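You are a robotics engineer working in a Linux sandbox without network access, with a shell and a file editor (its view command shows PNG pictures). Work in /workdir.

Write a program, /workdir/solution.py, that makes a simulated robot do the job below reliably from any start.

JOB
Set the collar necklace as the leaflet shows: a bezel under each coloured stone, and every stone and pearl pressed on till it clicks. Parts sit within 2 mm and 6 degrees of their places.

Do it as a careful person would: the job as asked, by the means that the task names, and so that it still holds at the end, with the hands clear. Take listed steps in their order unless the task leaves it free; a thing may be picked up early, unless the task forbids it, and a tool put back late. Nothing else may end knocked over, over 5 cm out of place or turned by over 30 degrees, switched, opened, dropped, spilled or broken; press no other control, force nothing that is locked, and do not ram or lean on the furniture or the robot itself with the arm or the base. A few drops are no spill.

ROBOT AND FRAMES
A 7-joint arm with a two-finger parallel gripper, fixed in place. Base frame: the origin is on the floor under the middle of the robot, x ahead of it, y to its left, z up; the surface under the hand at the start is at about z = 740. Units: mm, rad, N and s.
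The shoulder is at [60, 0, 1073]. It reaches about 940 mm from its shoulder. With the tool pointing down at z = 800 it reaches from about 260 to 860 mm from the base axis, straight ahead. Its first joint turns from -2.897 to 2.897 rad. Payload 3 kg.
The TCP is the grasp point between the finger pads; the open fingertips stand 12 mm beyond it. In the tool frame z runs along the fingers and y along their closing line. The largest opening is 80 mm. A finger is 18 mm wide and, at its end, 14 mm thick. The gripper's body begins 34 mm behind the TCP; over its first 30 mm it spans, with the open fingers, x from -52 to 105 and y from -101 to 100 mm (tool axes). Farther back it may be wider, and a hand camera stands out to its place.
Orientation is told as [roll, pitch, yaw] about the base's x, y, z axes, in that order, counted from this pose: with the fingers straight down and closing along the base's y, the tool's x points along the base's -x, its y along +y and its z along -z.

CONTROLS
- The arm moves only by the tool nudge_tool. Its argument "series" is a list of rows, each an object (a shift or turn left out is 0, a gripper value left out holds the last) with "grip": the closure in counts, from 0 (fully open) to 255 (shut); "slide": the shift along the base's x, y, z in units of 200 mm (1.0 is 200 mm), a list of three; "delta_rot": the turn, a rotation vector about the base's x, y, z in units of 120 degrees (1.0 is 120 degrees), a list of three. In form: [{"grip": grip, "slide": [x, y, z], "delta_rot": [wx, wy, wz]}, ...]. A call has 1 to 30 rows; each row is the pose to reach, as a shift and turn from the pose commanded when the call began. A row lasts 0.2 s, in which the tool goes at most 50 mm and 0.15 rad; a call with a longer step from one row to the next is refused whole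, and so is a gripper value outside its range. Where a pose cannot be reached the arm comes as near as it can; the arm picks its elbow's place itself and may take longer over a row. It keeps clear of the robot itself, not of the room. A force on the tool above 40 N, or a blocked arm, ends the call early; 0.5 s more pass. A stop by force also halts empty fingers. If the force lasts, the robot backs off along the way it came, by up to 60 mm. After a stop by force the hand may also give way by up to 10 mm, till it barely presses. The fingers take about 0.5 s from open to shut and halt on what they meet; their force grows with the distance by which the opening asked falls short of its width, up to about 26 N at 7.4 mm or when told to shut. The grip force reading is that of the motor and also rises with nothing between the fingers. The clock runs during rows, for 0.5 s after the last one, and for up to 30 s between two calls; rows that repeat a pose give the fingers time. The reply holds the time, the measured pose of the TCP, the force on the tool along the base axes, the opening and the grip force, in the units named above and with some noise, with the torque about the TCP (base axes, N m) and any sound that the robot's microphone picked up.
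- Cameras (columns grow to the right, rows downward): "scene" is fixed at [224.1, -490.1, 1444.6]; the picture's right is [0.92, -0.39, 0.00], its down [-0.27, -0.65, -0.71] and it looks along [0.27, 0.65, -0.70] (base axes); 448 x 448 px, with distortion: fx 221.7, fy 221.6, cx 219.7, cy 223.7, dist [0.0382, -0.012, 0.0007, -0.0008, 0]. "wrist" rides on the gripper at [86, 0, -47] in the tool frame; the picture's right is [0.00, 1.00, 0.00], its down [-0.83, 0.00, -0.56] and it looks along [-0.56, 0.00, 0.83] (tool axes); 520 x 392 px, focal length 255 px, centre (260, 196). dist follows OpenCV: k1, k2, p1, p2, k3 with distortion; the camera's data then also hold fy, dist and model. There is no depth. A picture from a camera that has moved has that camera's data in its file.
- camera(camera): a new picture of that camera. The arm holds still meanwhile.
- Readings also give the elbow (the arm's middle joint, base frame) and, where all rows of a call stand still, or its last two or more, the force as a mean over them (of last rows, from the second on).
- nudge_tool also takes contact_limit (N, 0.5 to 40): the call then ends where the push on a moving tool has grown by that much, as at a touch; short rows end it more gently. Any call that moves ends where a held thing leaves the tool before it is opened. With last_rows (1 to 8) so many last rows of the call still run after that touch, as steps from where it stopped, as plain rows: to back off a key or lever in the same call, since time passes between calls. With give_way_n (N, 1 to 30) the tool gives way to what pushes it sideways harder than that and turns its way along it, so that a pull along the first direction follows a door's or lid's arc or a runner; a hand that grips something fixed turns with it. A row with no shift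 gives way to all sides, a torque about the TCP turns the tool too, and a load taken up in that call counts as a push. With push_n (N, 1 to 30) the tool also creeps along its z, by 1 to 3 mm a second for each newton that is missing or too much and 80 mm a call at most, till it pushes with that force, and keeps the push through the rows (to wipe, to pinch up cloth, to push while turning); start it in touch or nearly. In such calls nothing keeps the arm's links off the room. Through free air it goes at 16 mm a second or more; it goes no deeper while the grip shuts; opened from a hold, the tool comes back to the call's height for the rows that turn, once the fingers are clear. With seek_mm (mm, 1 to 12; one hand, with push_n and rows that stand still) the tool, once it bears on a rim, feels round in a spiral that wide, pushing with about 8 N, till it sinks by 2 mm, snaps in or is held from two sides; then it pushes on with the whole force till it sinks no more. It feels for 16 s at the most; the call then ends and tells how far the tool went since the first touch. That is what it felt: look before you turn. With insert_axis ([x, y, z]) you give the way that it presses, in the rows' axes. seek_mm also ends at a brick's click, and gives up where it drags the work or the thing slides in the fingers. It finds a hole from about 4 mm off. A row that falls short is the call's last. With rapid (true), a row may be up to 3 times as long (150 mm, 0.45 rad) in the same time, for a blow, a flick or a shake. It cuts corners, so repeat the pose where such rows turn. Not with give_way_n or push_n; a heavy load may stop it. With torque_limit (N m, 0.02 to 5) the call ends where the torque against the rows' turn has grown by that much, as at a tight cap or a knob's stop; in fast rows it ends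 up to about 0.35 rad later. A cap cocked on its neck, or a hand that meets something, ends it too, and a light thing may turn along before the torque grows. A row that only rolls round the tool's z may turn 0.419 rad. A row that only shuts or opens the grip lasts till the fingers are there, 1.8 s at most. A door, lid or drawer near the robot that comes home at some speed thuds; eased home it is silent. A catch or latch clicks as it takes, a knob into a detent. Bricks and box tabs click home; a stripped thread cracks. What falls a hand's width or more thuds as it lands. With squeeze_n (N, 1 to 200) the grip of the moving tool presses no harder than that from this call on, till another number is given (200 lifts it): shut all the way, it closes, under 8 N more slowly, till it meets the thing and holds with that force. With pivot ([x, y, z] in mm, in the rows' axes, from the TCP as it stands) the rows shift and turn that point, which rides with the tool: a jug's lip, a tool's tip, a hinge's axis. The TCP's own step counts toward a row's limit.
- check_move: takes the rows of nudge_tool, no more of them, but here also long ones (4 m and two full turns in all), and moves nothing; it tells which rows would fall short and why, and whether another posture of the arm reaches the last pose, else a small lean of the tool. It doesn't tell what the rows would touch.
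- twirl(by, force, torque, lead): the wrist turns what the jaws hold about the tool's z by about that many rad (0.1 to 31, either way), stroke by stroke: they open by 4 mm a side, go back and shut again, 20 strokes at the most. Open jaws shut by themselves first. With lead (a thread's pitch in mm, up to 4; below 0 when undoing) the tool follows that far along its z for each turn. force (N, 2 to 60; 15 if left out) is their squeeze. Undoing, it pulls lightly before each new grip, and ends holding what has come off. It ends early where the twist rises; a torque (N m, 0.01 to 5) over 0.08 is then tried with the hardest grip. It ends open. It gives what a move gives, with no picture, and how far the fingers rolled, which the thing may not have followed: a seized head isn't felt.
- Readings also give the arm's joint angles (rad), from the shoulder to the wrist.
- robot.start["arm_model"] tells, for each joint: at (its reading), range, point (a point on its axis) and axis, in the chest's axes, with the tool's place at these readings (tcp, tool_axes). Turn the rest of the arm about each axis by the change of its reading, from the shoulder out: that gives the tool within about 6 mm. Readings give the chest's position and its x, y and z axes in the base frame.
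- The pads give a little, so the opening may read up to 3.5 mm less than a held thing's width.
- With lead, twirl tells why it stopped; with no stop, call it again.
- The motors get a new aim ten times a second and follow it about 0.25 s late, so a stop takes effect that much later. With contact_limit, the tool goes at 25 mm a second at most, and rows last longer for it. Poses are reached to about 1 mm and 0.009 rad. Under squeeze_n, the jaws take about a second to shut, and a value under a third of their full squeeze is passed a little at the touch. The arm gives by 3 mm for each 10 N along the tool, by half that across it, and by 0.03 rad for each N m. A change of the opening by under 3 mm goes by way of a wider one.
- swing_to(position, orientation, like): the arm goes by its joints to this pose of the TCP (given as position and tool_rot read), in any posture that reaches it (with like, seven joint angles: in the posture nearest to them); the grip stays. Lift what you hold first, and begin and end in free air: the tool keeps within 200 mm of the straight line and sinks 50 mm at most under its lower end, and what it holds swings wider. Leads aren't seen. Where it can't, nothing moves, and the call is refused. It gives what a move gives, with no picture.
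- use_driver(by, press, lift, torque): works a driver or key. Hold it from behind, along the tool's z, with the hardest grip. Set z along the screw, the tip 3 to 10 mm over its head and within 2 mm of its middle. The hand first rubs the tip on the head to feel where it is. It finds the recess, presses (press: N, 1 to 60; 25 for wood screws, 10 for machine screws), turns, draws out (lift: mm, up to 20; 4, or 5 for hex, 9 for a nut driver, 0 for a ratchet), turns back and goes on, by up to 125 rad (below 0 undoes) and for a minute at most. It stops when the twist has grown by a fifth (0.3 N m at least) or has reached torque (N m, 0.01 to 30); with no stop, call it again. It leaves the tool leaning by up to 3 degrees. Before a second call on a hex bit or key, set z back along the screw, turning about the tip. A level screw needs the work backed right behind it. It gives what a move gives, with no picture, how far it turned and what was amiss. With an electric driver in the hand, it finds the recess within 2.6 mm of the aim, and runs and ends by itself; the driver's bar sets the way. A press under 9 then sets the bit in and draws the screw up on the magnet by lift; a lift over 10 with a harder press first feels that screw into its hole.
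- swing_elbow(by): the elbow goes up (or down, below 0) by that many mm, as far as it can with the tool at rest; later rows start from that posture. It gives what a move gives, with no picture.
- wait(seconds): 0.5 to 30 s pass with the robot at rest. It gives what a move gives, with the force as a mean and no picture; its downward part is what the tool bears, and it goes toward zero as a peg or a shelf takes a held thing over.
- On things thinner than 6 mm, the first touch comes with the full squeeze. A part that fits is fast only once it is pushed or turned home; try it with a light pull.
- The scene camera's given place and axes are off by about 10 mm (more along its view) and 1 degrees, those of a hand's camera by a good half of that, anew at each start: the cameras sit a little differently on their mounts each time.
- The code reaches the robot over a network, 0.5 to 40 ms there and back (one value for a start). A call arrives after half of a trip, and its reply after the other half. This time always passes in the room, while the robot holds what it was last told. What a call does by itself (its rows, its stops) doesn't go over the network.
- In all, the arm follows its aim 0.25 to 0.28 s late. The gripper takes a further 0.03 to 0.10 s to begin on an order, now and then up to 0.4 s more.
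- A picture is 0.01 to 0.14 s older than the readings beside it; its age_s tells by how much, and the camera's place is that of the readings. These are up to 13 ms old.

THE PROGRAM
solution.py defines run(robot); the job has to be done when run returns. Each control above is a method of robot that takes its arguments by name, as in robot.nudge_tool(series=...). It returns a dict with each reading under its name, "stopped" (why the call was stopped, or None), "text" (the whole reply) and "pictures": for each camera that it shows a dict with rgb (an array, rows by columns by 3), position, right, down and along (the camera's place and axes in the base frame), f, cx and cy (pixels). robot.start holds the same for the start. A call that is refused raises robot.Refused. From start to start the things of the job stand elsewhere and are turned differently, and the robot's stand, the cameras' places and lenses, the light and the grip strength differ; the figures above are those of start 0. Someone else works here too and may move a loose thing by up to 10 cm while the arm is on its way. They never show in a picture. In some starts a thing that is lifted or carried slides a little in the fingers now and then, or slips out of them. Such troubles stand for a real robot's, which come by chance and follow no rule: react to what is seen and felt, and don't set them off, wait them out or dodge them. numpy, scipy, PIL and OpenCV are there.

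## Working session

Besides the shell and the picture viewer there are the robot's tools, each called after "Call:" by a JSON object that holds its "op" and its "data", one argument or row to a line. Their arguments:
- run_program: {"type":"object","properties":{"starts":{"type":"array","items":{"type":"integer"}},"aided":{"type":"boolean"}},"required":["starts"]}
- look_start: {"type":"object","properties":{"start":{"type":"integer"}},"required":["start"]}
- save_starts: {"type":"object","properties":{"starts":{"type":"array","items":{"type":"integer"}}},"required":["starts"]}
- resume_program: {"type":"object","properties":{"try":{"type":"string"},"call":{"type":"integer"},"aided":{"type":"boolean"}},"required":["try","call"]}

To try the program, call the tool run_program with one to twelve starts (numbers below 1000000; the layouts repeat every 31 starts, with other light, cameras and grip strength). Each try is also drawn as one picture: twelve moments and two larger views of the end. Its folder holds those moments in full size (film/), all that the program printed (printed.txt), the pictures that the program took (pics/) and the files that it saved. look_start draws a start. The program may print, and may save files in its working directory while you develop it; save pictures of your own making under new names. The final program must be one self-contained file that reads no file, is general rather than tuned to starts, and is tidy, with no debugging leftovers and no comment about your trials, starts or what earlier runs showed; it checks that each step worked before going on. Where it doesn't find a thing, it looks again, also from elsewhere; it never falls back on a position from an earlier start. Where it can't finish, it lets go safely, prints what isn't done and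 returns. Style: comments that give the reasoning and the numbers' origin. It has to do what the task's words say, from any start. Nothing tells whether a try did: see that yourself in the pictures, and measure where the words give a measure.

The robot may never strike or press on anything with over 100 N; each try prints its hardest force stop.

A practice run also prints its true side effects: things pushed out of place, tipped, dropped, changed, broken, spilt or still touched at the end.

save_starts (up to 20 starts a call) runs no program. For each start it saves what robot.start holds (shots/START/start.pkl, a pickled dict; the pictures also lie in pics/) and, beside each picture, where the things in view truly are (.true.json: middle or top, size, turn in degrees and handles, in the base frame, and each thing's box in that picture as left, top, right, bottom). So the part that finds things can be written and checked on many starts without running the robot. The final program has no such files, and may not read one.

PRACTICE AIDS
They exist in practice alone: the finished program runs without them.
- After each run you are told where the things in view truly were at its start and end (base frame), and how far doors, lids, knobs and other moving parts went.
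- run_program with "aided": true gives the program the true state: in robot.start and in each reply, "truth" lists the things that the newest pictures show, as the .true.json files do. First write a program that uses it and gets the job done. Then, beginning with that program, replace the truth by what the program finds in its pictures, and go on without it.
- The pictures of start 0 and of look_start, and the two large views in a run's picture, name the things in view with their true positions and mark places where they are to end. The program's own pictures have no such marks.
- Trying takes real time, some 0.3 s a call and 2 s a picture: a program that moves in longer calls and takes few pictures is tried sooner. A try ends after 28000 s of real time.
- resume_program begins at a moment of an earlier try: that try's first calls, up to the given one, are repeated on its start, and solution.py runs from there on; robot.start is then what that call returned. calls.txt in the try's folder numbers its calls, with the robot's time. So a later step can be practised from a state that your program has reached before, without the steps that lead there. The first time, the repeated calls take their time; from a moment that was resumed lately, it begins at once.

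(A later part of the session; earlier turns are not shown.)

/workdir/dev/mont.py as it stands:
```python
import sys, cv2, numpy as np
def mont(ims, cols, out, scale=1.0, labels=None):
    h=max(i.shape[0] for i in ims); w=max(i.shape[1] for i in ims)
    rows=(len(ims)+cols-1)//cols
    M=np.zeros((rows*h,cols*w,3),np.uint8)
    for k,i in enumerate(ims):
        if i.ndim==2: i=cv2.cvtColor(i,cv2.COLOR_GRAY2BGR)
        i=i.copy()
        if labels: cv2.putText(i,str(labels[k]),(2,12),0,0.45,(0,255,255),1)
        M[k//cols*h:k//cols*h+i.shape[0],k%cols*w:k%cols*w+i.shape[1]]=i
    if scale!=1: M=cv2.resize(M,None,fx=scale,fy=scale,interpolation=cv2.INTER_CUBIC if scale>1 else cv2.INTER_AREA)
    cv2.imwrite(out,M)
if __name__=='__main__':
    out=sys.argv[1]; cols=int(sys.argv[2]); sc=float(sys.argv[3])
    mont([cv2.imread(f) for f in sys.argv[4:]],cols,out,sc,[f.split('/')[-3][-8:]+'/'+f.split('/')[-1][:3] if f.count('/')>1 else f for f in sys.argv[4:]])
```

View /workdir/view/a.png

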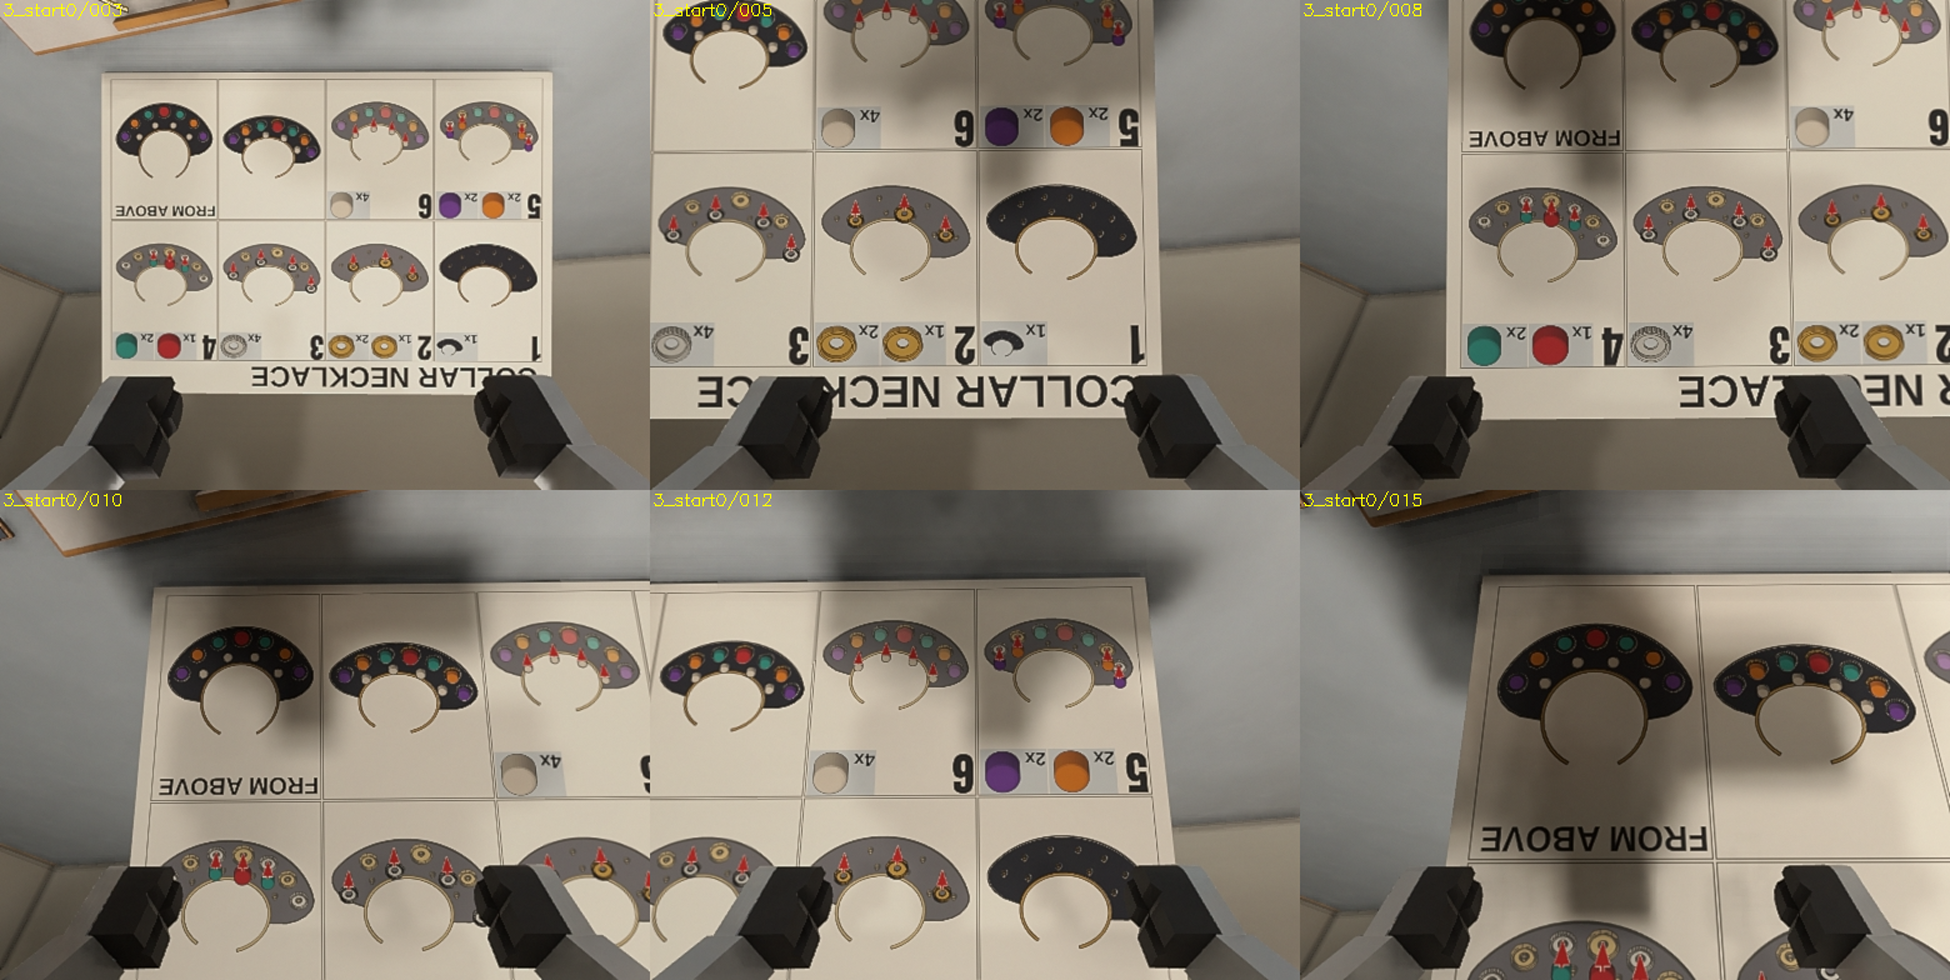

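View /workdir/view/b.png

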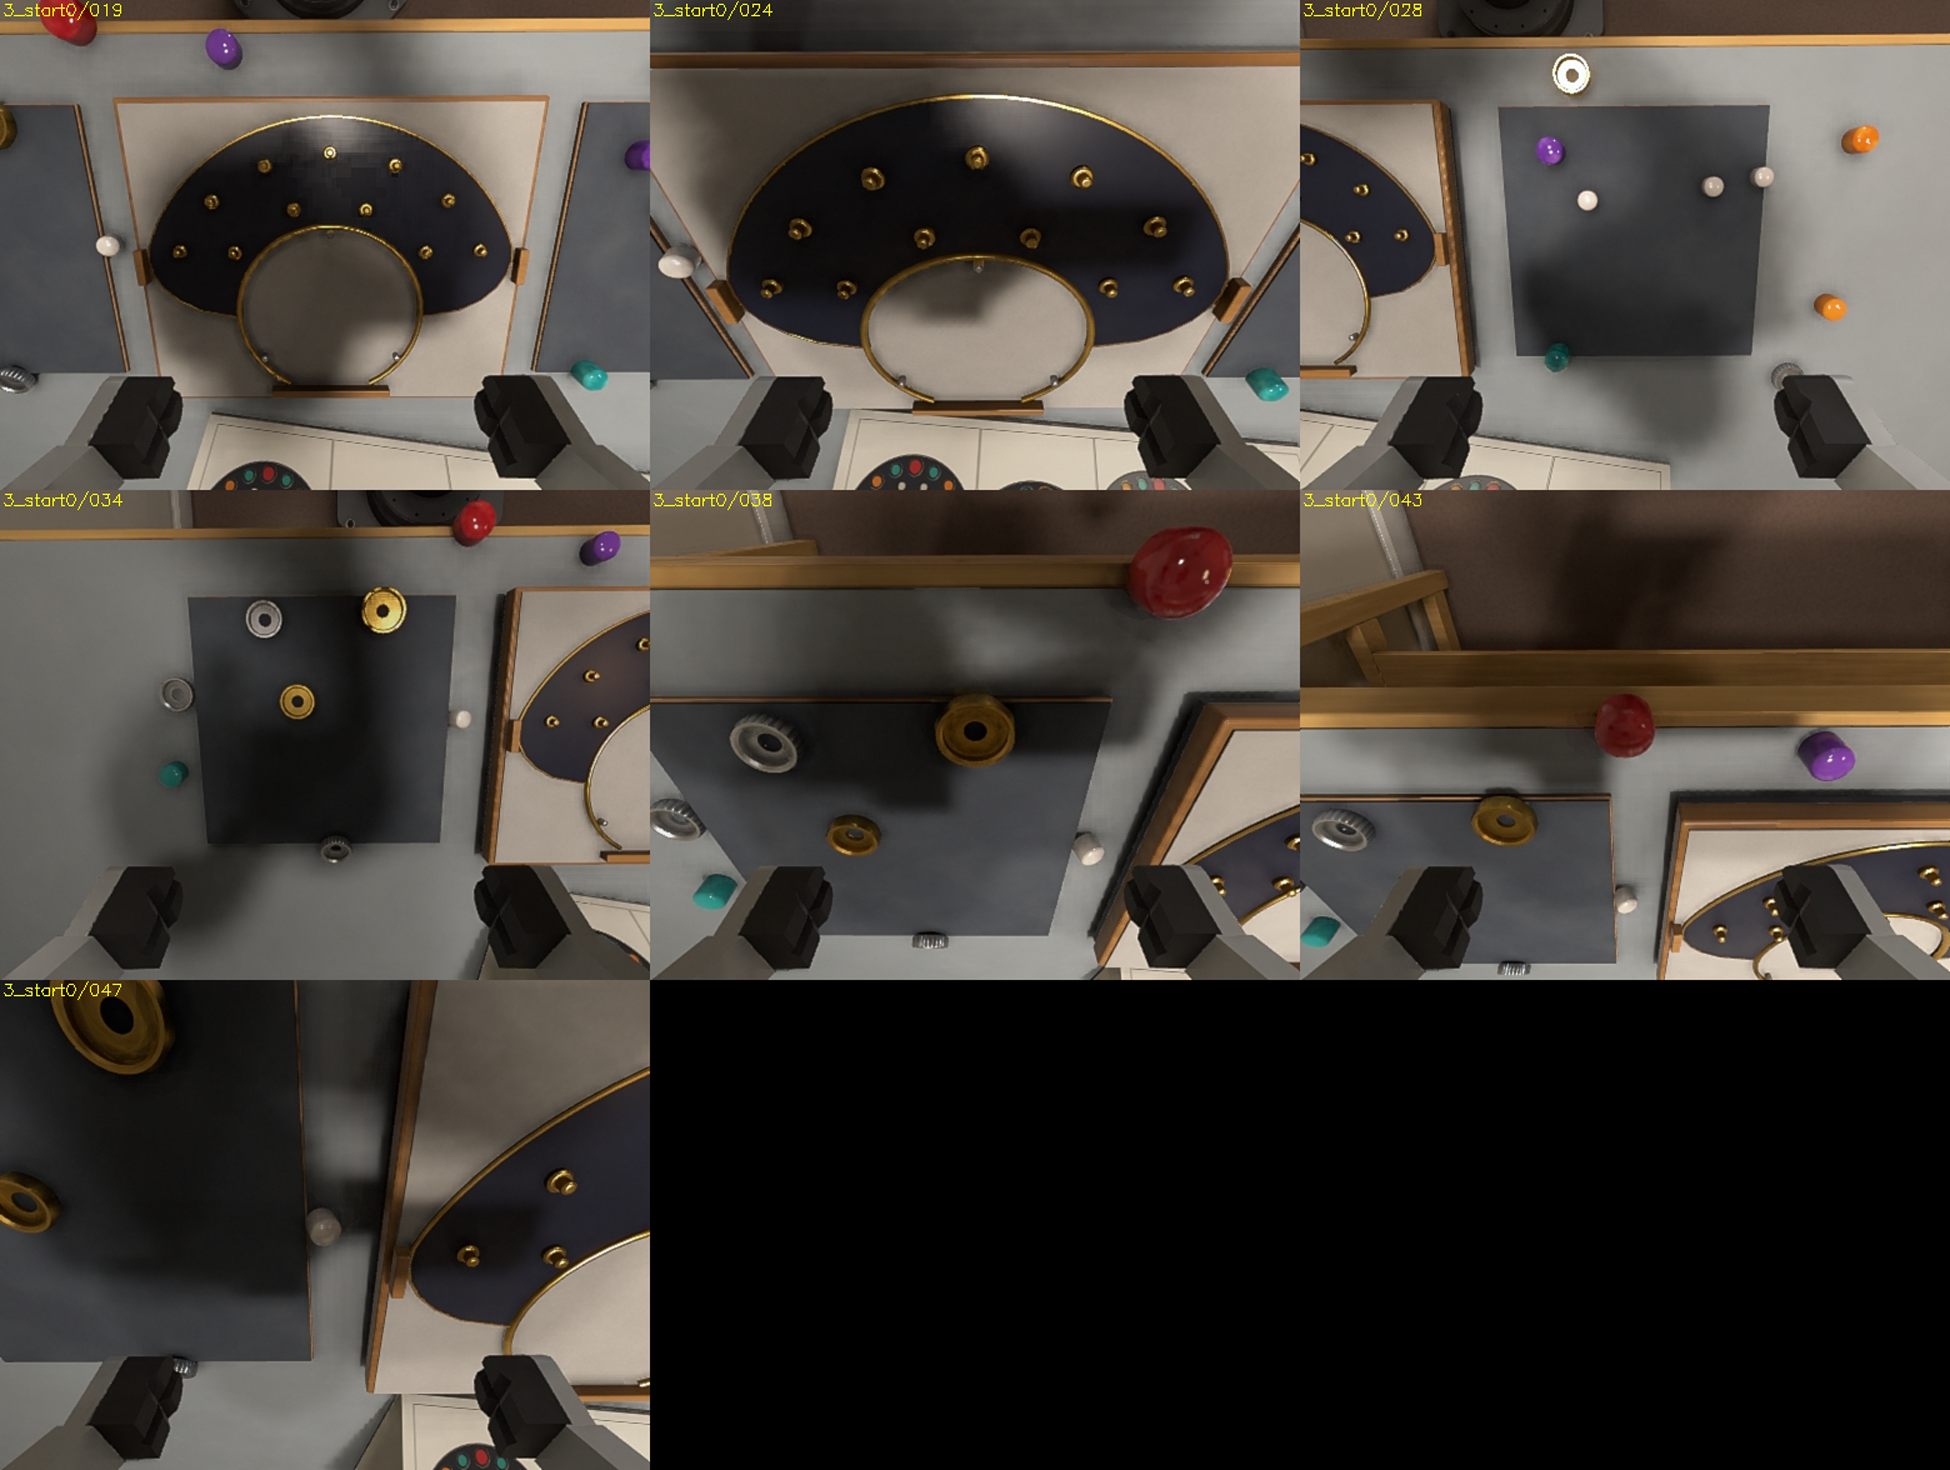

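View /workdir/runs/003_start0/film.png

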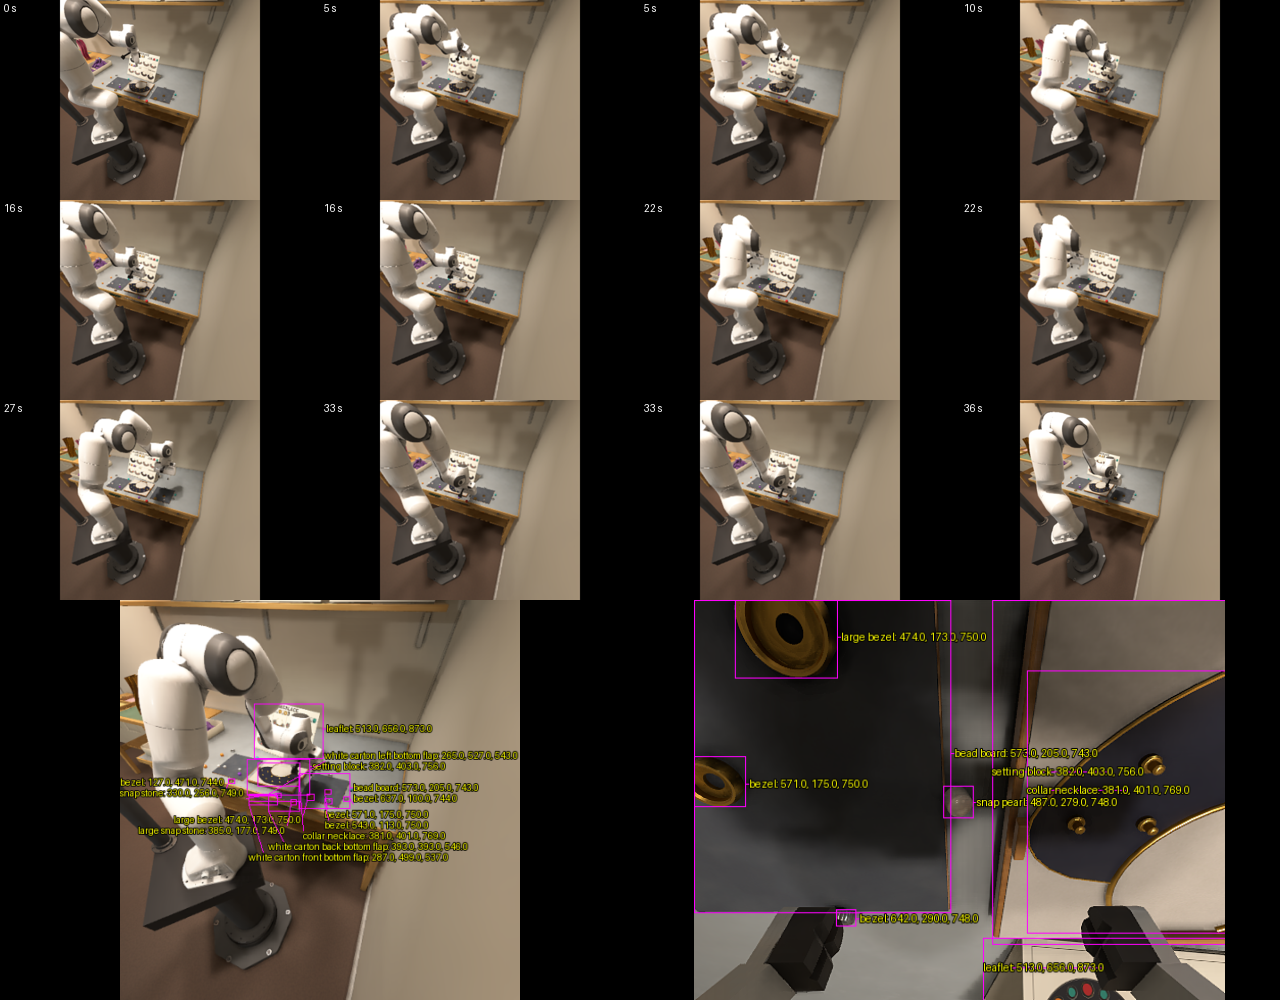

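```bash
cd /workdir; ls runs/003_start0/film; python3 - <<'E'
import pickle,json,cv2,numpy as np
for i in (6,7,8):
    r=pickle.load(open(f'runs/003_start0/shot_{i:03d}.pkl','rb'))
    print(r.keys())
    print({k:v for k,v in r['pictures']['wrist'].items() if k!='rgb'})
    t=r['truth']; print(type(t), len(t))
    for x in t: print(x)
    break
r=pickle.load(open(f'runs/003_start0/shot_007.pkl','rb'))
im=r['pictures']['wrist']['rgb'][:,:,::-1]
a=cv2.resize(im[100:260,60:300],None,fx=5,fy=5,interpolation=cv2.INTER_CUBIC)
r=pickle.load(open(f'runs/003_start0/shot_012.pkl','rb'))
im=r['pictures']['wrist']['rgb'][:,:,::-1]
b=cv2.resize(im[130:290,240:480],None,fx=5,fy=5,interpolation=cv2.INTER_CUBIC)
cv2.imwrite('view/a.png',(255*(np.vstack([a,b])/255.)**0.7).astype(np.uint8))
E
```

```text
00_0s.png
01_5s.png
02_5s.png
03_10s.png
04_16s.png
05_16s.png
06_22s.png
07_22s.png
08_27s.png
09_33s.png
10_33s.png
11_36s.png
dict_keys(['stopped', 'text', 'taken', 'truth', 'pictures'])
{'position': array([329.5, 347. , 986.9]), 'right': array([-0.7075,  0.7067, -0.0016]), 'down': array([0.6828, 0.6842, 0.2562]), 'along': array([ 0.1822,  0.1801, -0.9666]), 'f': 254.7, 'cx': 260.0, 'cy': 196.0, 'age_s': 0.039}
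<class 'list'> 16
{'name': 'bezel', 'centre': [637.0, 100.0, 744.0], 'size': [28.0, 27.0, 8.0], 'yaw': 79.0, 'tilt': 0, 'foot_top_z': [740.0, 747.0]}
{'name': 'bezel', 'centre': [571.0, 175.0, 750.0], 'size': [28.0, 27.0, 8.0], 'yaw': 33.0, 'tilt': 0, 'foot_top_z': [746.0, 753.0]}
{'name': 'large bezel', 'centre': [474.0, 173.0, 750.0], 'size': [34.0, 32.0, 8.0], 'yaw': 26.0, 'tilt': 0, 'foot_top_z': [746.0, 753.0]}
{'name': 'bezel', 'centre': [642.0, 290.0, 748.0], 'size': [28.0, 27.0, 8.0], 'yaw': 47.0, 'tilt': 20, 'foot_top_z': [740.0, 757.0]}
{'name': 'bezel', 'centre': [127.0, 471.0, 744.0], 'size': [28.0, 27.0, 8.0], 'yaw': 114.0, 'tilt': 0, 'foot_top_z': [740.0, 747.0]}
{'name': 'bezel', 'centre': [543.0, 113.0, 750.0], 'size': [28.0, 27.0, 8.0], 'yaw': 51.0, 'tilt': 0, 'foot_top_z': [746.0, 753.0]}
{'name': 'snap stone', 'centre': [179.0, 500.0, 755.0], 'size': [20.0, 19.0, 17.0], 'yaw': -109.0, 'tilt': 0, 'foot_top_z': [746.0, 763.0]}
{'name': 'snap stone', 'centre': [302.0, 619.0, 755.0], 'size': [20.0, 19.0, 17.0], 'yaw': -64.0, 'tilt': 0, 'foot_top_z': [746.0, 763.0]}
{'name': 'large snap stone', 'centre': [385.0, 177.0, 749.0], 'size': [26.0, 25.0, 18.0], 'yaw': 15.0, 'tilt': 0, 'foot_top_z': [740.0, 758.0]}
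{'name': 'snap stone', 'centre': [330.0, 256.0, 749.0], 'size': [20.0, 19.0, 17.0], 'yaw': -107.0, 'tilt': 0, 'foot_top_z': [740.0, 757.0]}
{'name': 'snap pearl', 'centre': [487.0, 279.0, 748.0], 'size': [15.0, 14.0, 13.0], 'yaw': -26.0, 'tilt': 19, 'foot_top_z': [739.0, 758.0]}
{'name': 'collar necklace', 'centre': [381.0, 401.0, 769.0], 'size': [250.0, 194.0, 11.0], 'yaw': -45.0, 'tilt': 0, 'foot_top_z': [763.0, 774.0]}
{'name': 'setting block', 'centre': [382.0, 403.0, 756.0], 'size': [270.0, 222.0, 32.0], 'yaw': -45.0, 'tilt': 0, 'foot_top_z': [740.0, 772.0]}
{'name': 'leaflet', 'centre': [513.0, 656.0, 873.0], 'size': [420.0, 193.0, 265.0], 'yaw': -55.0, 'tilt': 0, 'foot_top_z': [740.0, 1005.0]}
{'name': 'bead board', 'centre': [573.0, 205.0, 743.0], 'size': [210.0, 210.0, 6.0], 'yaw': -45.0, 'tilt': 0, 'foot_top_z': [740.0, 746.0]}
{'name': 'bead board', 'centre': [184.0, 594.0, 743.0], 'size': [210.0, 210.0, 6.0], 'yaw': -45.0, 'tilt': 0, 'foot_top_z': [740.0, 746.0]}
```

View /workdir/view/a.png

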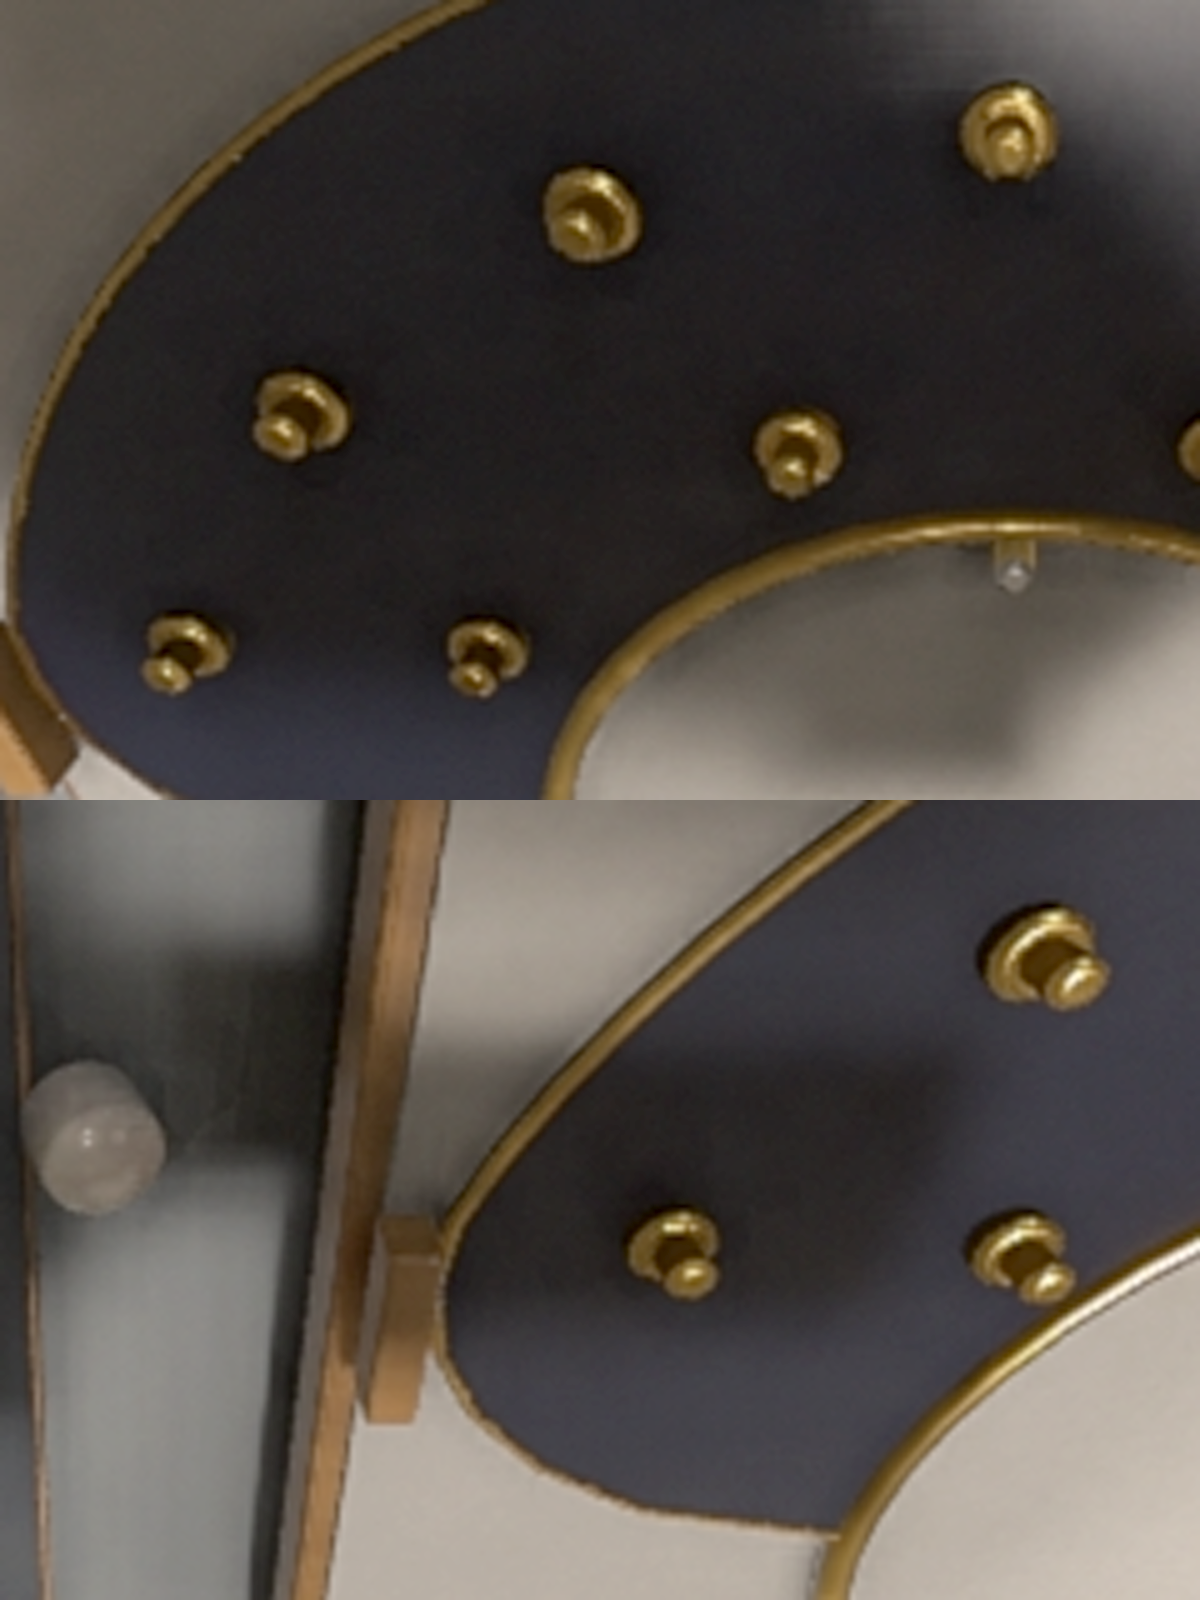

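```bash
cd /workdir; python3 - <<'E'
import json,pickle,numpy as np
for s in range(16):
    T={}
    for c in('scene','wrist'):
        for t in json.load(open(f'shots/{s}/pics/000_{c}.true.json'))['things']:
            T[(t['name'],tuple(t['centre']))]=t
    P=[t for t in T.values() if any(k in t['name'] for k in('bezel','snap'))]
    C=np.array([t['centre'] for t in P])
    d=np.linalg.norm(C[:,None,:2]-C[None,:,:2],axis=2)+np.eye(len(C))*999
    r=np.hypot(C[:,0],C[:,1])
    print(s,'r',r.min().round(),r.max().round(),'mindist',d.min().round(),'x',C[:,0].min(),C[:,0].max(),'y',C[:,1].min(),C[:,1].max(),[(t['name'],t['tilt'],t['foot_top_z']) for t in P if t['tilt']>0], set(tuple(t['size']) for t in P)-{(28,27,8),(34,32,8),(20,19,17),(26,25,18),(15,14,13)})
E
```

```text
0 r 418.0 704.0 mindist 68.0 x 127.0 690.0 y 100.0 619.0 [('bezel', 20, [740.0, 757.0]), ('snap pearl', 19, [739.0, 758.0])] set()
1 r 406.0 847.0 mindist 51.0 x 365.0 657.0 y -322.0 558.0 [('bezel', 19, [739.0, 759.0]), ('bezel', 13, [739.0, 755.0])] set()
2 r 492.0 878.0 mindist 58.0 x 114.0 843.0 y 85.0 800.0 [('bezel', 16, [738.0, 756.0]), ('snap stone', 23, [738.0, 765.0])] set()
3 r 587.0 911.0 mindist 43.0 x 550.0 863.0 y -236.0 456.0 [('bezel', 13, [740.0, 754.0]), ('bezel', 25, [738.0, 761.0]), ('snap stone', 24, [740.0, 763.0])] set()
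4 r 495.0 868.0 mindist 43.0 x 434.0 719.0 y -319.0 556.0 [('bezel', 18, [740.0, 758.0]), ('snap stone', 26, [738.0, 765.0])] set()
5 r 572.0 918.0 mindist 43.0 x 96.0 882.0 y 81.0 803.0 [('bezel', 18, [739.0, 756.0]), ('large snap stone', 10, [739.0, 763.0])] set()
6 r 516.0 875.0 mindist 45.0 x 6.0 630.0 y 181.0 847.0 [('bezel', 21, [738.0, 759.0]), ('large snap stone', 24, [738.0, 768.0]), ('snap pearl', 90, [737.0, 757.0])] set()
7 r 372.0 771.0 mindist 47.0 x -17.0 655.0 y 73.0 752.0 [('large bezel', 13, [739.0, 755.0]), ('bezel', 20, [740.0, 757.0])] set()
8 r 484.0 906.0 mindist 50.0 x 467.0 775.0 y -320.0 540.0 [('bezel', 18, [739.0, 757.0]), ('large bezel', 12, [739.0, 755.0])] set()
9 r 443.0 821.0 mindist 52.0 x 86.0 786.0 y 76.0 724.0 [('bezel', 23, [740.0, 758.0]), ('snap stone', 25, [739.0, 764.0])] set()
10 r 425.0 806.0 mindist 48.0 x 78.0 744.0 y 47.0 766.0 [('snap stone', 21, [738.0, 764.0])] set()
11 r 445.0 838.0 mindist 44.0 x 412.0 724.0 y -267.0 598.0 [('large bezel', 20, [738.0, 760.0])] set()
12 r 466.0 810.0 mindist 54.0 x 83.0 759.0 y 79.0 749.0 [('large bezel', 11, [740.0, 754.0]), ('bezel', 19, [738.0, 758.0])] set()
13 r 467.0 845.0 mindist 44.0 x 414.0 714.0 y -258.0 548.0 [] set()
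14 r 529.0 842.0 mindist 63.0 x 72.0 790.0 y 127.0 792.0 [('bezel', 19, [739.0, 758.0]), ('snap stone', 21, [739.0, 764.0])] set()
15 r 538.0 887.0 mindist 54.0 x 76.0 817.0 y 159.0 780.0 [('large bezel', 18, [739.0, 758.0]), ('bezel', 21, [738.0, 759.0]), ('snap stone', 29, [738.0, 766.0]), ('snap pearl', 90, [737.0, 757.0])] set()
```

```bash
cd /workdir; cat > dev/base.py <<'E'
import numpy as np, cv2, json, pickle
from scipy.spatial.transform import Rotation as Rot
R0=np.diag([-1.,1.,-1.])
def rotm(rpy): return Rot.from_euler('xyz',rpy).as_matrix()@R0
def rz(a): return Rot.from_euler('z',a).as_matrix()
def ry(a): return Rot.from_euler('y',a).as_matrix()
def rx(a): return Rot.from_euler('x',a).as_matrix()
class Arm:
    def __init__(s,robot):
        s.r=robot; s.last=robot.start; s.p=np.array(robot.start['position'],float); s.R=rotm(robot.start['tool_rot']); s.grip=0; s.n=0
    def meas(s): return np.array(s.last['position'],float), rotm(s.last['tool_rot'])
    def go(s,p=None,R=None,grip=None,step=45.,hold=0,**kw):
        p=s.p if p is None else np.array(p,float); R=s.R if R is None else R
        if grip is not None: s.grip=grip
        d=p-s.p; w=Rot.from_matrix(R@s.R.T).as_rotvec()
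        n=int(max(1,np.ceil(np.linalg.norm(d)/step),np.ceil(np.linalg.norm(w)/0.14)))
        rows=[dict(grip=s.grip,slide=list(d*min(k,n)/n/200),delta_rot=list(w*min(k,n)/n/np.radians(120))) for k in range(1,n+1+hold)]
        s.last=s.r.nudge_tool(series=rows,**kw)
        if s.last['stopped']:
            print('STOP',s.last['stopped']); s.p,s.R=s.meas()
        else: s.p,s.R=p,R
        return s.last
    def pic(s,name=None):
        r=s.r.camera(camera='wrist'); r['reading']={k:v for k,v in s.last.items() if k not in('pictures','truth')}; r['cmd']=(s.p,s.R)
        pickle.dump(r,open('shot_%03d.pkl'%s.n,'wb')); s.n+=1
        return r
    def say(s,tag=''):
        l=s.last; print(tag,'t',l['t'],'cmd',np.round(s.p,1),'pos',l['position'],'rot',l['tool_rot'],'F',l['wrist_force'],'T',l['ft_torque'],'w',l['grip_width'],l['grasp_force'],{k:v for k,v in l.items() if k not in('stopped','text','t','position','tool_rot','wrist_force','ft_torque','grip_width','grasp_force','joint angles','elbow',"joints allow a turn about the tool's z of",'chest position','chest axes','truth','pictures')})
CAM=np.array([86.,0,-47]); 
def look_pose(target,dist,yaw,pitch_from_vertical):
    # camera axis leans by pitch_from_vertical toward the heading yaw
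    R=rz(yaw)@ry(-(pitch_from_vertical-np.arctan2(.5617,.8273)))@R0
    al=R@np.array([-.5617,0,.8273])
    return np.array(target,float)-al*dist-R@CAM,R
E
cat dev/base.py > solution.py; cat >> solution.py <<'E'
def run(robot):
    a=Arm(robot)
    by=np.radians(45)
    B=np.array([381,401,768.]); u=np.array([np.cos(by),np.sin(by),0]); v=np.array([-np.sin(by),np.cos(by),0])
    C=B-u*45
    for dy in (-90,-45,0,45,90):
        for d,pt in ((200,10),(170,34),(230,45)):
            p,R=look_pose(C+np.array([np.cos(by+np.radians(dy)),np.sin(by+np.radians(dy)),0])*(25 if pt<40 else 40),d,by+np.radians(dy),np.radians(pt))
            a.go(p,R,hold=1); a.say(); a.pic()
    # finger pictures over the plain block
    R=rz(by)@R0
    P=B+u*45; P[2]=800
    a.go(P+[0,0,60],R); a.go(P)
    for g in (0,100,160,200,255):
        a.go(grip=g,hold=3); a.say('grip %d'%g); a.pic()
    for g in (255,160,60):
        a.go([P[0],P[1],785],R,grip=g,hold=2); a.say('above')
        r=a.go([P[0],P[1],765],step=1.5,contact_limit=3); a.say('touch'); print(r['text'])
        a.last=robot.wait(seconds=0.5); a.say('wait')
        a.go(a.p+[0,0,10]); a.say('up')
    a.go(P+[0,0,60],R)
E
```

```text
(no output)
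```

Call:
{"op": "run_program", "data": {
  "starts": [0],
  "aided": true
}}

```text
start 0: the program ran to its end; ended at 52 s after 55 calls; force stops 0; side effects: none; picture: runs/004_start0/film.png
truly, at the start (base frame, mm): bezel middle [637.0, 100.0, 744.0], turned 79.0 degrees; bezel middle [571.0, 175.0, 750.0], turned 33.0 degrees; large bezel middle [474.0, 173.0, 750.0], turned 26.0 degrees; bezel middle [642.0, 290.0, 748.0], turned 47.0 degrees; bezel middle [127.0, 471.0, 744.0], turned 114.0 degrees; bezel middle [543.0, 113.0, 750.0], turned 51.0 degrees; snap stone middle [302.0, 619.0, 755.0], turned -64.0 degrees; large snap stone middle [385.0, 177.0, 749.0], turned 15.0 degrees; snap stone middle [690.0, 142.0, 749.0], turned 110.0 degrees; snap stone middle [330.0, 256.0, 749.0], turned -107.0 degrees; snap pearl middle [487.0, 279.0, 748.0], turned -26.0 degrees; collar necklace middle [381.0, 401.0, 769.0], turned -45.0 degrees; setting block middle [382.0, 403.0, 756.0], turned -45.0 degrees; leaflet middle [513.0, 656.0, 873.0], turned -55.0 degrees; bead board middle [184.0, 594.0, 743.0], turned -45.0 degrees; bead board middle [573.0, 205.0, 743.0], turned -45.0 degrees
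truly, at the end (base frame, mm): bezel middle [637.0, 100.0, 744.0], turned 79.0 degrees; bezel middle [571.0, 175.0, 750.0], turned 33.0 degrees; large bezel middle [474.0, 173.0, 750.0], turned 26.0 degrees; bezel middle [127.0, 471.0, 744.0], turned 114.0 degrees; bezel middle [543.0, 113.0, 750.0], turned 51.0 degrees; snap stone middle [302.0, 619.0, 755.0], turned -64.0 degrees; large snap stone middle [385.0, 177.0, 749.0], turned 15.0 degrees; snap stone middle [330.0, 256.0, 749.0], turned -107.0 degrees; setting block middle [382.0, 403.0, 756.0], turned -45.0 degrees; collar necklace middle [381.0, 401.0, 769.0], turned -45.0 degrees; leaflet middle [513.0, 656.0, 873.0], turned -55.0 degrees; bead board middle [573.0, 205.0, 743.0], turned -45.0 degrees; bead board middle [184.0, 594.0, 743.0], turned -45.0 degrees; white carton back bottom flap middle [393.0, 393.0, 546.0], turned to 0.0 degrees (shut 90.0, open 0.0); white carton front bottom flap middle [287.0, 499.0, 537.0], turned to 0.0 degrees (shut 90.0, open 0.0); white carton left bottom flap middle [265.0, 527.0, 543.0], turned to 0.0 degrees (shut 90.0, open 0.0)
truly, parts that move: white carton back bottom flap turns from 90 (shut) to 0 (open) degrees: 0 at the start, 0 to 0 on the way, 0 at the end; white carton front bottom flap turns from 90 (shut) to 0 (open) degrees: 0 at the start, 0 to 0 on the way, 0 at the end; white carton left bottom flap turns from 90 (shut) to 0 (open) degrees: 0 at the start, 0 to 0 on the way, 0 at the end
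 much as was asked; the commanded pose now lies on the row's line, as far along as the tool got"}
t: 43.9
position: [412.0, 433.0, 776.5]
tool_rot: [-0.002, 0.002, 0.784]
wrist_force: [0.3, 0.8, 0.2]
ft_torque: [0.03, 0.01, -0.04]
grip_width: 30.1
grasp_force: 0.2
joint angles: [0.949, 0.553, -0.054, 2.161, 0.065, 0.431, 0.059]
elbow: [201.2, 190.8, 1295.8]
joints allow a turn about the tool's z of: [2.618, -4.363]
chest position: [-0.1, -0.0, 1073.2]
chest axes: [[1.0, 0.0, 0.0], [0.0, 1.0, 0.0], [0.0, 0.0, 1.0]]
stopped in row 9: the force on the tool changed by as much as was asked; the commanded pose now lies on the row's line, as far along as the tool got
wait t 44.9 cmd [412.  433.  776.5] pos [412.0, 433.0, 776.5] rot [-0.002, 0.002, 0.784] F [-0.5, -0.4, -0.1] T [0.01, 0.03, 0.0] w 30.1 0.1 {'mean force': [0.07, -0.43, 0.59]}
up t 45.6 cmd [412.  433.  786.5] pos [411.9, 432.6, 786.4] rot [-0.002, 0.002, 0.784] F [0.5, 0.1, -0.3] T [0.0, -0.02, -0.01] w 30.1 0.1 {}
above t 46.8 cmd [412.8 432.8 785. ] pos [412.7, 432.4, 785.4] rot [0.0, -0.007, 0.783] F [-0.3, 0.6, -0.5] T [-0.01, 0.04, -0.01] w 61.1 0.1 {'mean force': [-0.07, 0.2, 0.09]}
STOP stopped in row 8: the force on the tool changed by as much as was asked; the commanded pose now lies on the row's line, as far along as the tool got
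touch t 48.8 cmd [413.6 432.4 776.3] pos [413.6, 432.4, 776.3] rot [0.0, -0.006, 0.784] F [-0.1, 0.2, -0.7] T [0.03, 0.0, -0.02] w 61.1 0.1 {'stopped in row 8': "the force on the tool changed by as much as was asked; the commanded pose now lies on the row's line, as far along as the tool got"}
t: 48.8
position: [413.6, 432.4, 776.3]
tool_rot: [0.0, -0.006, 0.784]
wrist_force: [-0.1, 0.2, -0.7]
ft_torque: [0.03, 0.0, -0.02]
grip_width: 61.1
grasp_force: 0.1
joint angles: [0.942, 0.553, -0.051, 2.164, 0.065, 0.421, 0.056]
elbow: [202.1, 189.0, 1297.8]
joints allow a turn about the tool's z of: [2.618, -4.363]
chest position: [-0.1, -0.0, 1073.2]
chest axes: [[1.0, 0.0, 0.0], [0.0, 1.0, 0.0], [0.0, 0.0, 1.0]]
stopped in row 8: the force on the tool changed by as much as was asked; the commanded pose now lies on the row's line, as far along as the tool got
wait t 49.8 cmd [413.6 432.4 776.3] pos [413.6, 432.5, 776.3] rot [0.0, -0.007, 0.784] F [-0.5, 0.4, 0.5] T [-0.01, 0.03, -0.02] w 61.1 0.1 {'mean force': [0.03, 0.17, 0.48]}
up t 50.6 cmd [413.6 432.4 786.3] pos [413.8, 433.0, 786.8] rot [0.0, -0.007, 0.784] F [0.6, 0.0, 0.2] T [-0.06, -0.01, -0.01] w 61.1 0.1 {}
```

```bash
cd /workdir; grep -E "^( t|grip|above|touch|wait|up)" runs/004_start0/printed.txt | cut -c1-190; python3 dev/mont.py view/a.png 5 0.7 $(ls runs/004_start0/pics/*wrist.png | sed -n 2,21p)
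```

```text
 t 2.2 cmd [384.2 334.2 886.9] pos [382.9, 332.2, 887.3] rot [0.002, 0.421, -0.789] F [0.5, 0.4, 0.3] T [0.03, -0.02, 0.02] w 79.9 0.0 {}
 t 3.5 cmd [360.4 358.  861.7] pos [359.2, 357.9, 860.4] rot [0.002, -0.004, -0.789] F [0.5, 0.2, -0.4] T [0.02, 0.05, 0.04] w 79.9 0.0 {}
 t 4.7 cmd [328.4 389.9 900.6] pos [328.6, 391.6, 899.2] rot [0.007, -0.19, -0.785] F [-0.3, 0.0, 0.3] T [0.02, 0.0, 0.02] w 79.9 0.1 {}
 t 7.0 cmd [398.7 369.2 886.9] pos [398.0, 369.5, 886.0] rot [0.005, 0.421, 0.001] F [-0.1, -0.1, -0.2] T [0.0, -0.01, -0.02] w 79.9 0.0 {}
 t 8.4 cmd [365.  369.2 861.7] pos [364.9, 370.6, 860.8] rot [0.003, 0.005, -0.004] F [0.0, -0.1, 0.0] T [0.02, 0.01, 0.01] w 79.9 0.1 {}
 t 9.5 cmd [319.8 369.2 900.6] pos [318.7, 369.7, 901.7] rot [0.003, -0.192, 0.0] F [0.5, 0.0, 0.3] T [0.01, -0.01, 0.0] w 79.9 0.1 {}
 t 11.9 cmd [384.2 404.2 886.9] pos [384.6, 403.7, 886.6] rot [0.003, 0.421, 0.791] F [0.8, -0.1, -0.1] T [0.01, 0.01, -0.02] w 79.9 0.1 {}
 t 13.2 cmd [360.4 380.4 861.7] pos [359.3, 377.9, 860.6] rot [-0.002, 0.003, 0.789] F [-0.2, 0.1, -0.3] T [0.0, 0.02, 0.01] w 79.9 0.1 {}
 t 14.4 cmd [328.4 348.4 900.6] pos [326.6, 347.2, 900.8] rot [-0.003, -0.185, 0.789] F [-0.9, -0.2, 0.5] T [0.01, 0.01, 0.02] w 79.9 0.0 {}
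 t 16.7 cmd [349.2 418.7 886.9] pos [348.1, 418.4, 886.0] rot [0.003, 0.424, 1.571] F [0.8, -0.1, -0.6] T [-0.01, -0.03, 0.02] w 79.9 0.0 {}
 t 18.1 cmd [349.2 385.  861.7] pos [349.1, 384.6, 860.4] rot [-0.001, 0.002, 1.567] F [0.8, 0.3, -1.1] T [0.02, 0.01, 0.0] w 79.9 0.1 {}
 t 19.2 cmd [349.2 339.8 900.6] pos [348.4, 339.3, 901.8] rot [-0.002, -0.187, 1.567] F [0.2, 0.2, 0.0] T [-0.02, 0.03, -0.01] w 79.9 0.1 {}
 t 21.6 cmd [314.2 404.2 886.9] pos [314.9, 405.2, 887.1] rot [0.0, 0.424, 2.351] F [0.5, 0.4, 0.3] T [0.02, -0.02, 0.0] w 79.9 0.0 {}
 t 22.9 cmd [338.  380.4 861.7] pos [337.1, 380.5, 860.4] rot [-0.005, 0.003, 2.354] F [-0.2, 0.5, 0.3] T [0.02, -0.01, -0.02] w 79.9 0.0 {}
 t 24.1 cmd [369.9 348.4 900.6] pos [367.4, 348.2, 901.5] rot [-0.002, -0.192, 2.358] F [-0.4, -0.3, 0.4] T [-0.01, 0.0, 0.01] w 79.9 0.0 {}
grip 0 t 29.3 cmd [412.8 432.8 800. ] pos [412.2, 433.6, 799.3] rot [-0.002, 0.002, 0.784] F [-0.7, 0.1, 0.4] T [0.02, -0.03, 0.0] w 79.9 0.0 {'mean force': [-0.09, -0.02, 0.18]}
grip 100 t 30.8 cmd [412.8 432.8 800. ] pos [412.2, 433.6, 799.3] rot [-0.002, 0.002, 0.784] F [-1.2, -1.0, -0.8] T [-0.03, -0.01, -0.02] w 49.2 0.0 {'mean force': [0.13, -0.05, 0.07]}
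grip 160 t 32.4 cmd [412.8 432.8 800. ] pos [412.2, 433.6, 799.3] rot [-0.002, 0.002, 0.784] F [0.2, 0.5, -0.4] T [0.01, 0.0, -0.02] w 30.2 0.0 {'mean force': [0.01, -0.05, 0.07]}
grip 200 t 33.9 cmd [412.8 432.8 800. ] pos [412.2, 433.6, 799.3] rot [-0.002, 0.002, 0.784] F [-0.7, -0.1, -0.3] T [-0.01, 0.02, -0.01] w 16.7 0.1 {'mean force': [-0.1, -0.28, -0.17]}
grip 255 t 35.5 cmd [412.8 432.8 800. ] pos [412.2, 433.6, 799.3] rot [-0.002, 0.002, 0.784] F [0.0, 0.2, 1.1] T [-0.02, -0.01, -0.03] w 0.0 20.5 {'mean force': [-0.08, 0.05, 0.07]}
above t 36.6 cmd [412.8 432.8 785. ] pos [412.2, 433.1, 785.1] rot [-0.002, 0.002, 0.784] F [0.1, -0.5, 0.3] T [0.0, 0.01, -0.02] w 0.0 20.0 {'mean force': [0.16, 0.01, 0.07]}
touch t 38.7 cmd [413.  432.9 776.1] pos [413.0, 432.9, 776.1] rot [-0.002, 0.002, 0.784] F [-0.3, 0.0, -0.2] T [0.03, -0.01, 0.01] w 0.0 20.7 {'stopped in row 8': "the force on the tool cha
grip_width: 0.0
wait t 39.7 cmd [413.  432.9 776.1] pos [412.8, 431.9, 776.6] rot [-0.002, 0.002, 0.784] F [0.5, 0.4, -0.4] T [0.03, 0.01, 0.02] w 0.0 20.4 {'mean force': [-0.22, 0.3, 0.17]}
up t 40.5 cmd [413.  432.9 786.1] pos [412.7, 431.4, 786.5] rot [-0.002, 0.002, 0.784] F [-1.2, 0.6, -0.8] T [0.0, 0.0, -0.02] w 0.0 20.2 {}
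above t 41.6 cmd [412.8 432.8 785. ] pos [412.9, 433.0, 785.6] rot [-0.002, 0.002, 0.784] F [-0.5, 0.2, 0.2] T [0.02, -0.01, 0.01] w 30.1 0.1 {'mean force': [0.15, -0.22, 0.25]}
touch t 43.9 cmd [412.  433.  776.5] pos [412.0, 433.0, 776.5] rot [-0.002, 0.002, 0.784] F [0.3, 0.8, 0.2] T [0.03, 0.01, -0.04] w 30.1 0.2 {'stopped in row 9': "the force on the tool chang
grip_width: 30.1
wait t 44.9 cmd [412.  433.  776.5] pos [412.0, 433.0, 776.5] rot [-0.002, 0.002, 0.784] F [-0.5, -0.4, -0.1] T [0.01, 0.03, 0.0] w 30.1 0.1 {'mean force': [0.07, -0.43, 0.59]}
up t 45.6 cmd [412.  433.  786.5] pos [411.9, 432.6, 786.4] rot [-0.002, 0.002, 0.784] F [0.5, 0.1, -0.3] T [0.0, -0.02, -0.01] w 30.1 0.1 {}
above t 46.8 cmd [412.8 432.8 785. ] pos [412.7, 432.4, 785.4] rot [0.0, -0.007, 0.783] F [-0.3, 0.6, -0.5] T [-0.01, 0.04, -0.01] w 61.1 0.1 {'mean force': [-0.07, 0.2, 0.09]}
touch t 48.8 cmd [413.6 432.4 776.3] pos [413.6, 432.4, 776.3] rot [0.0, -0.006, 0.784] F [-0.1, 0.2, -0.7] T [0.03, 0.0, -0.02] w 61.1 0.1 {'stopped in row 8': "the force on the tool change
grip_width: 61.1
wait t 49.8 cmd [413.6 432.4 776.3] pos [413.6, 432.5, 776.3] rot [0.0, -0.007, 0.784] F [-0.5, 0.4, 0.5] T [-0.01, 0.03, -0.02] w 61.1 0.1 {'mean force': [0.03, 0.17, 0.48]}
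up t 50.6 cmd [413.6 432.4 786.3] pos [413.8, 433.0, 786.8] rot [0.0, -0.007, 0.784] F [0.6, 0.0, 0.2] T [-0.06, -0.01, -0.01] w 61.1 0.1 {}
```

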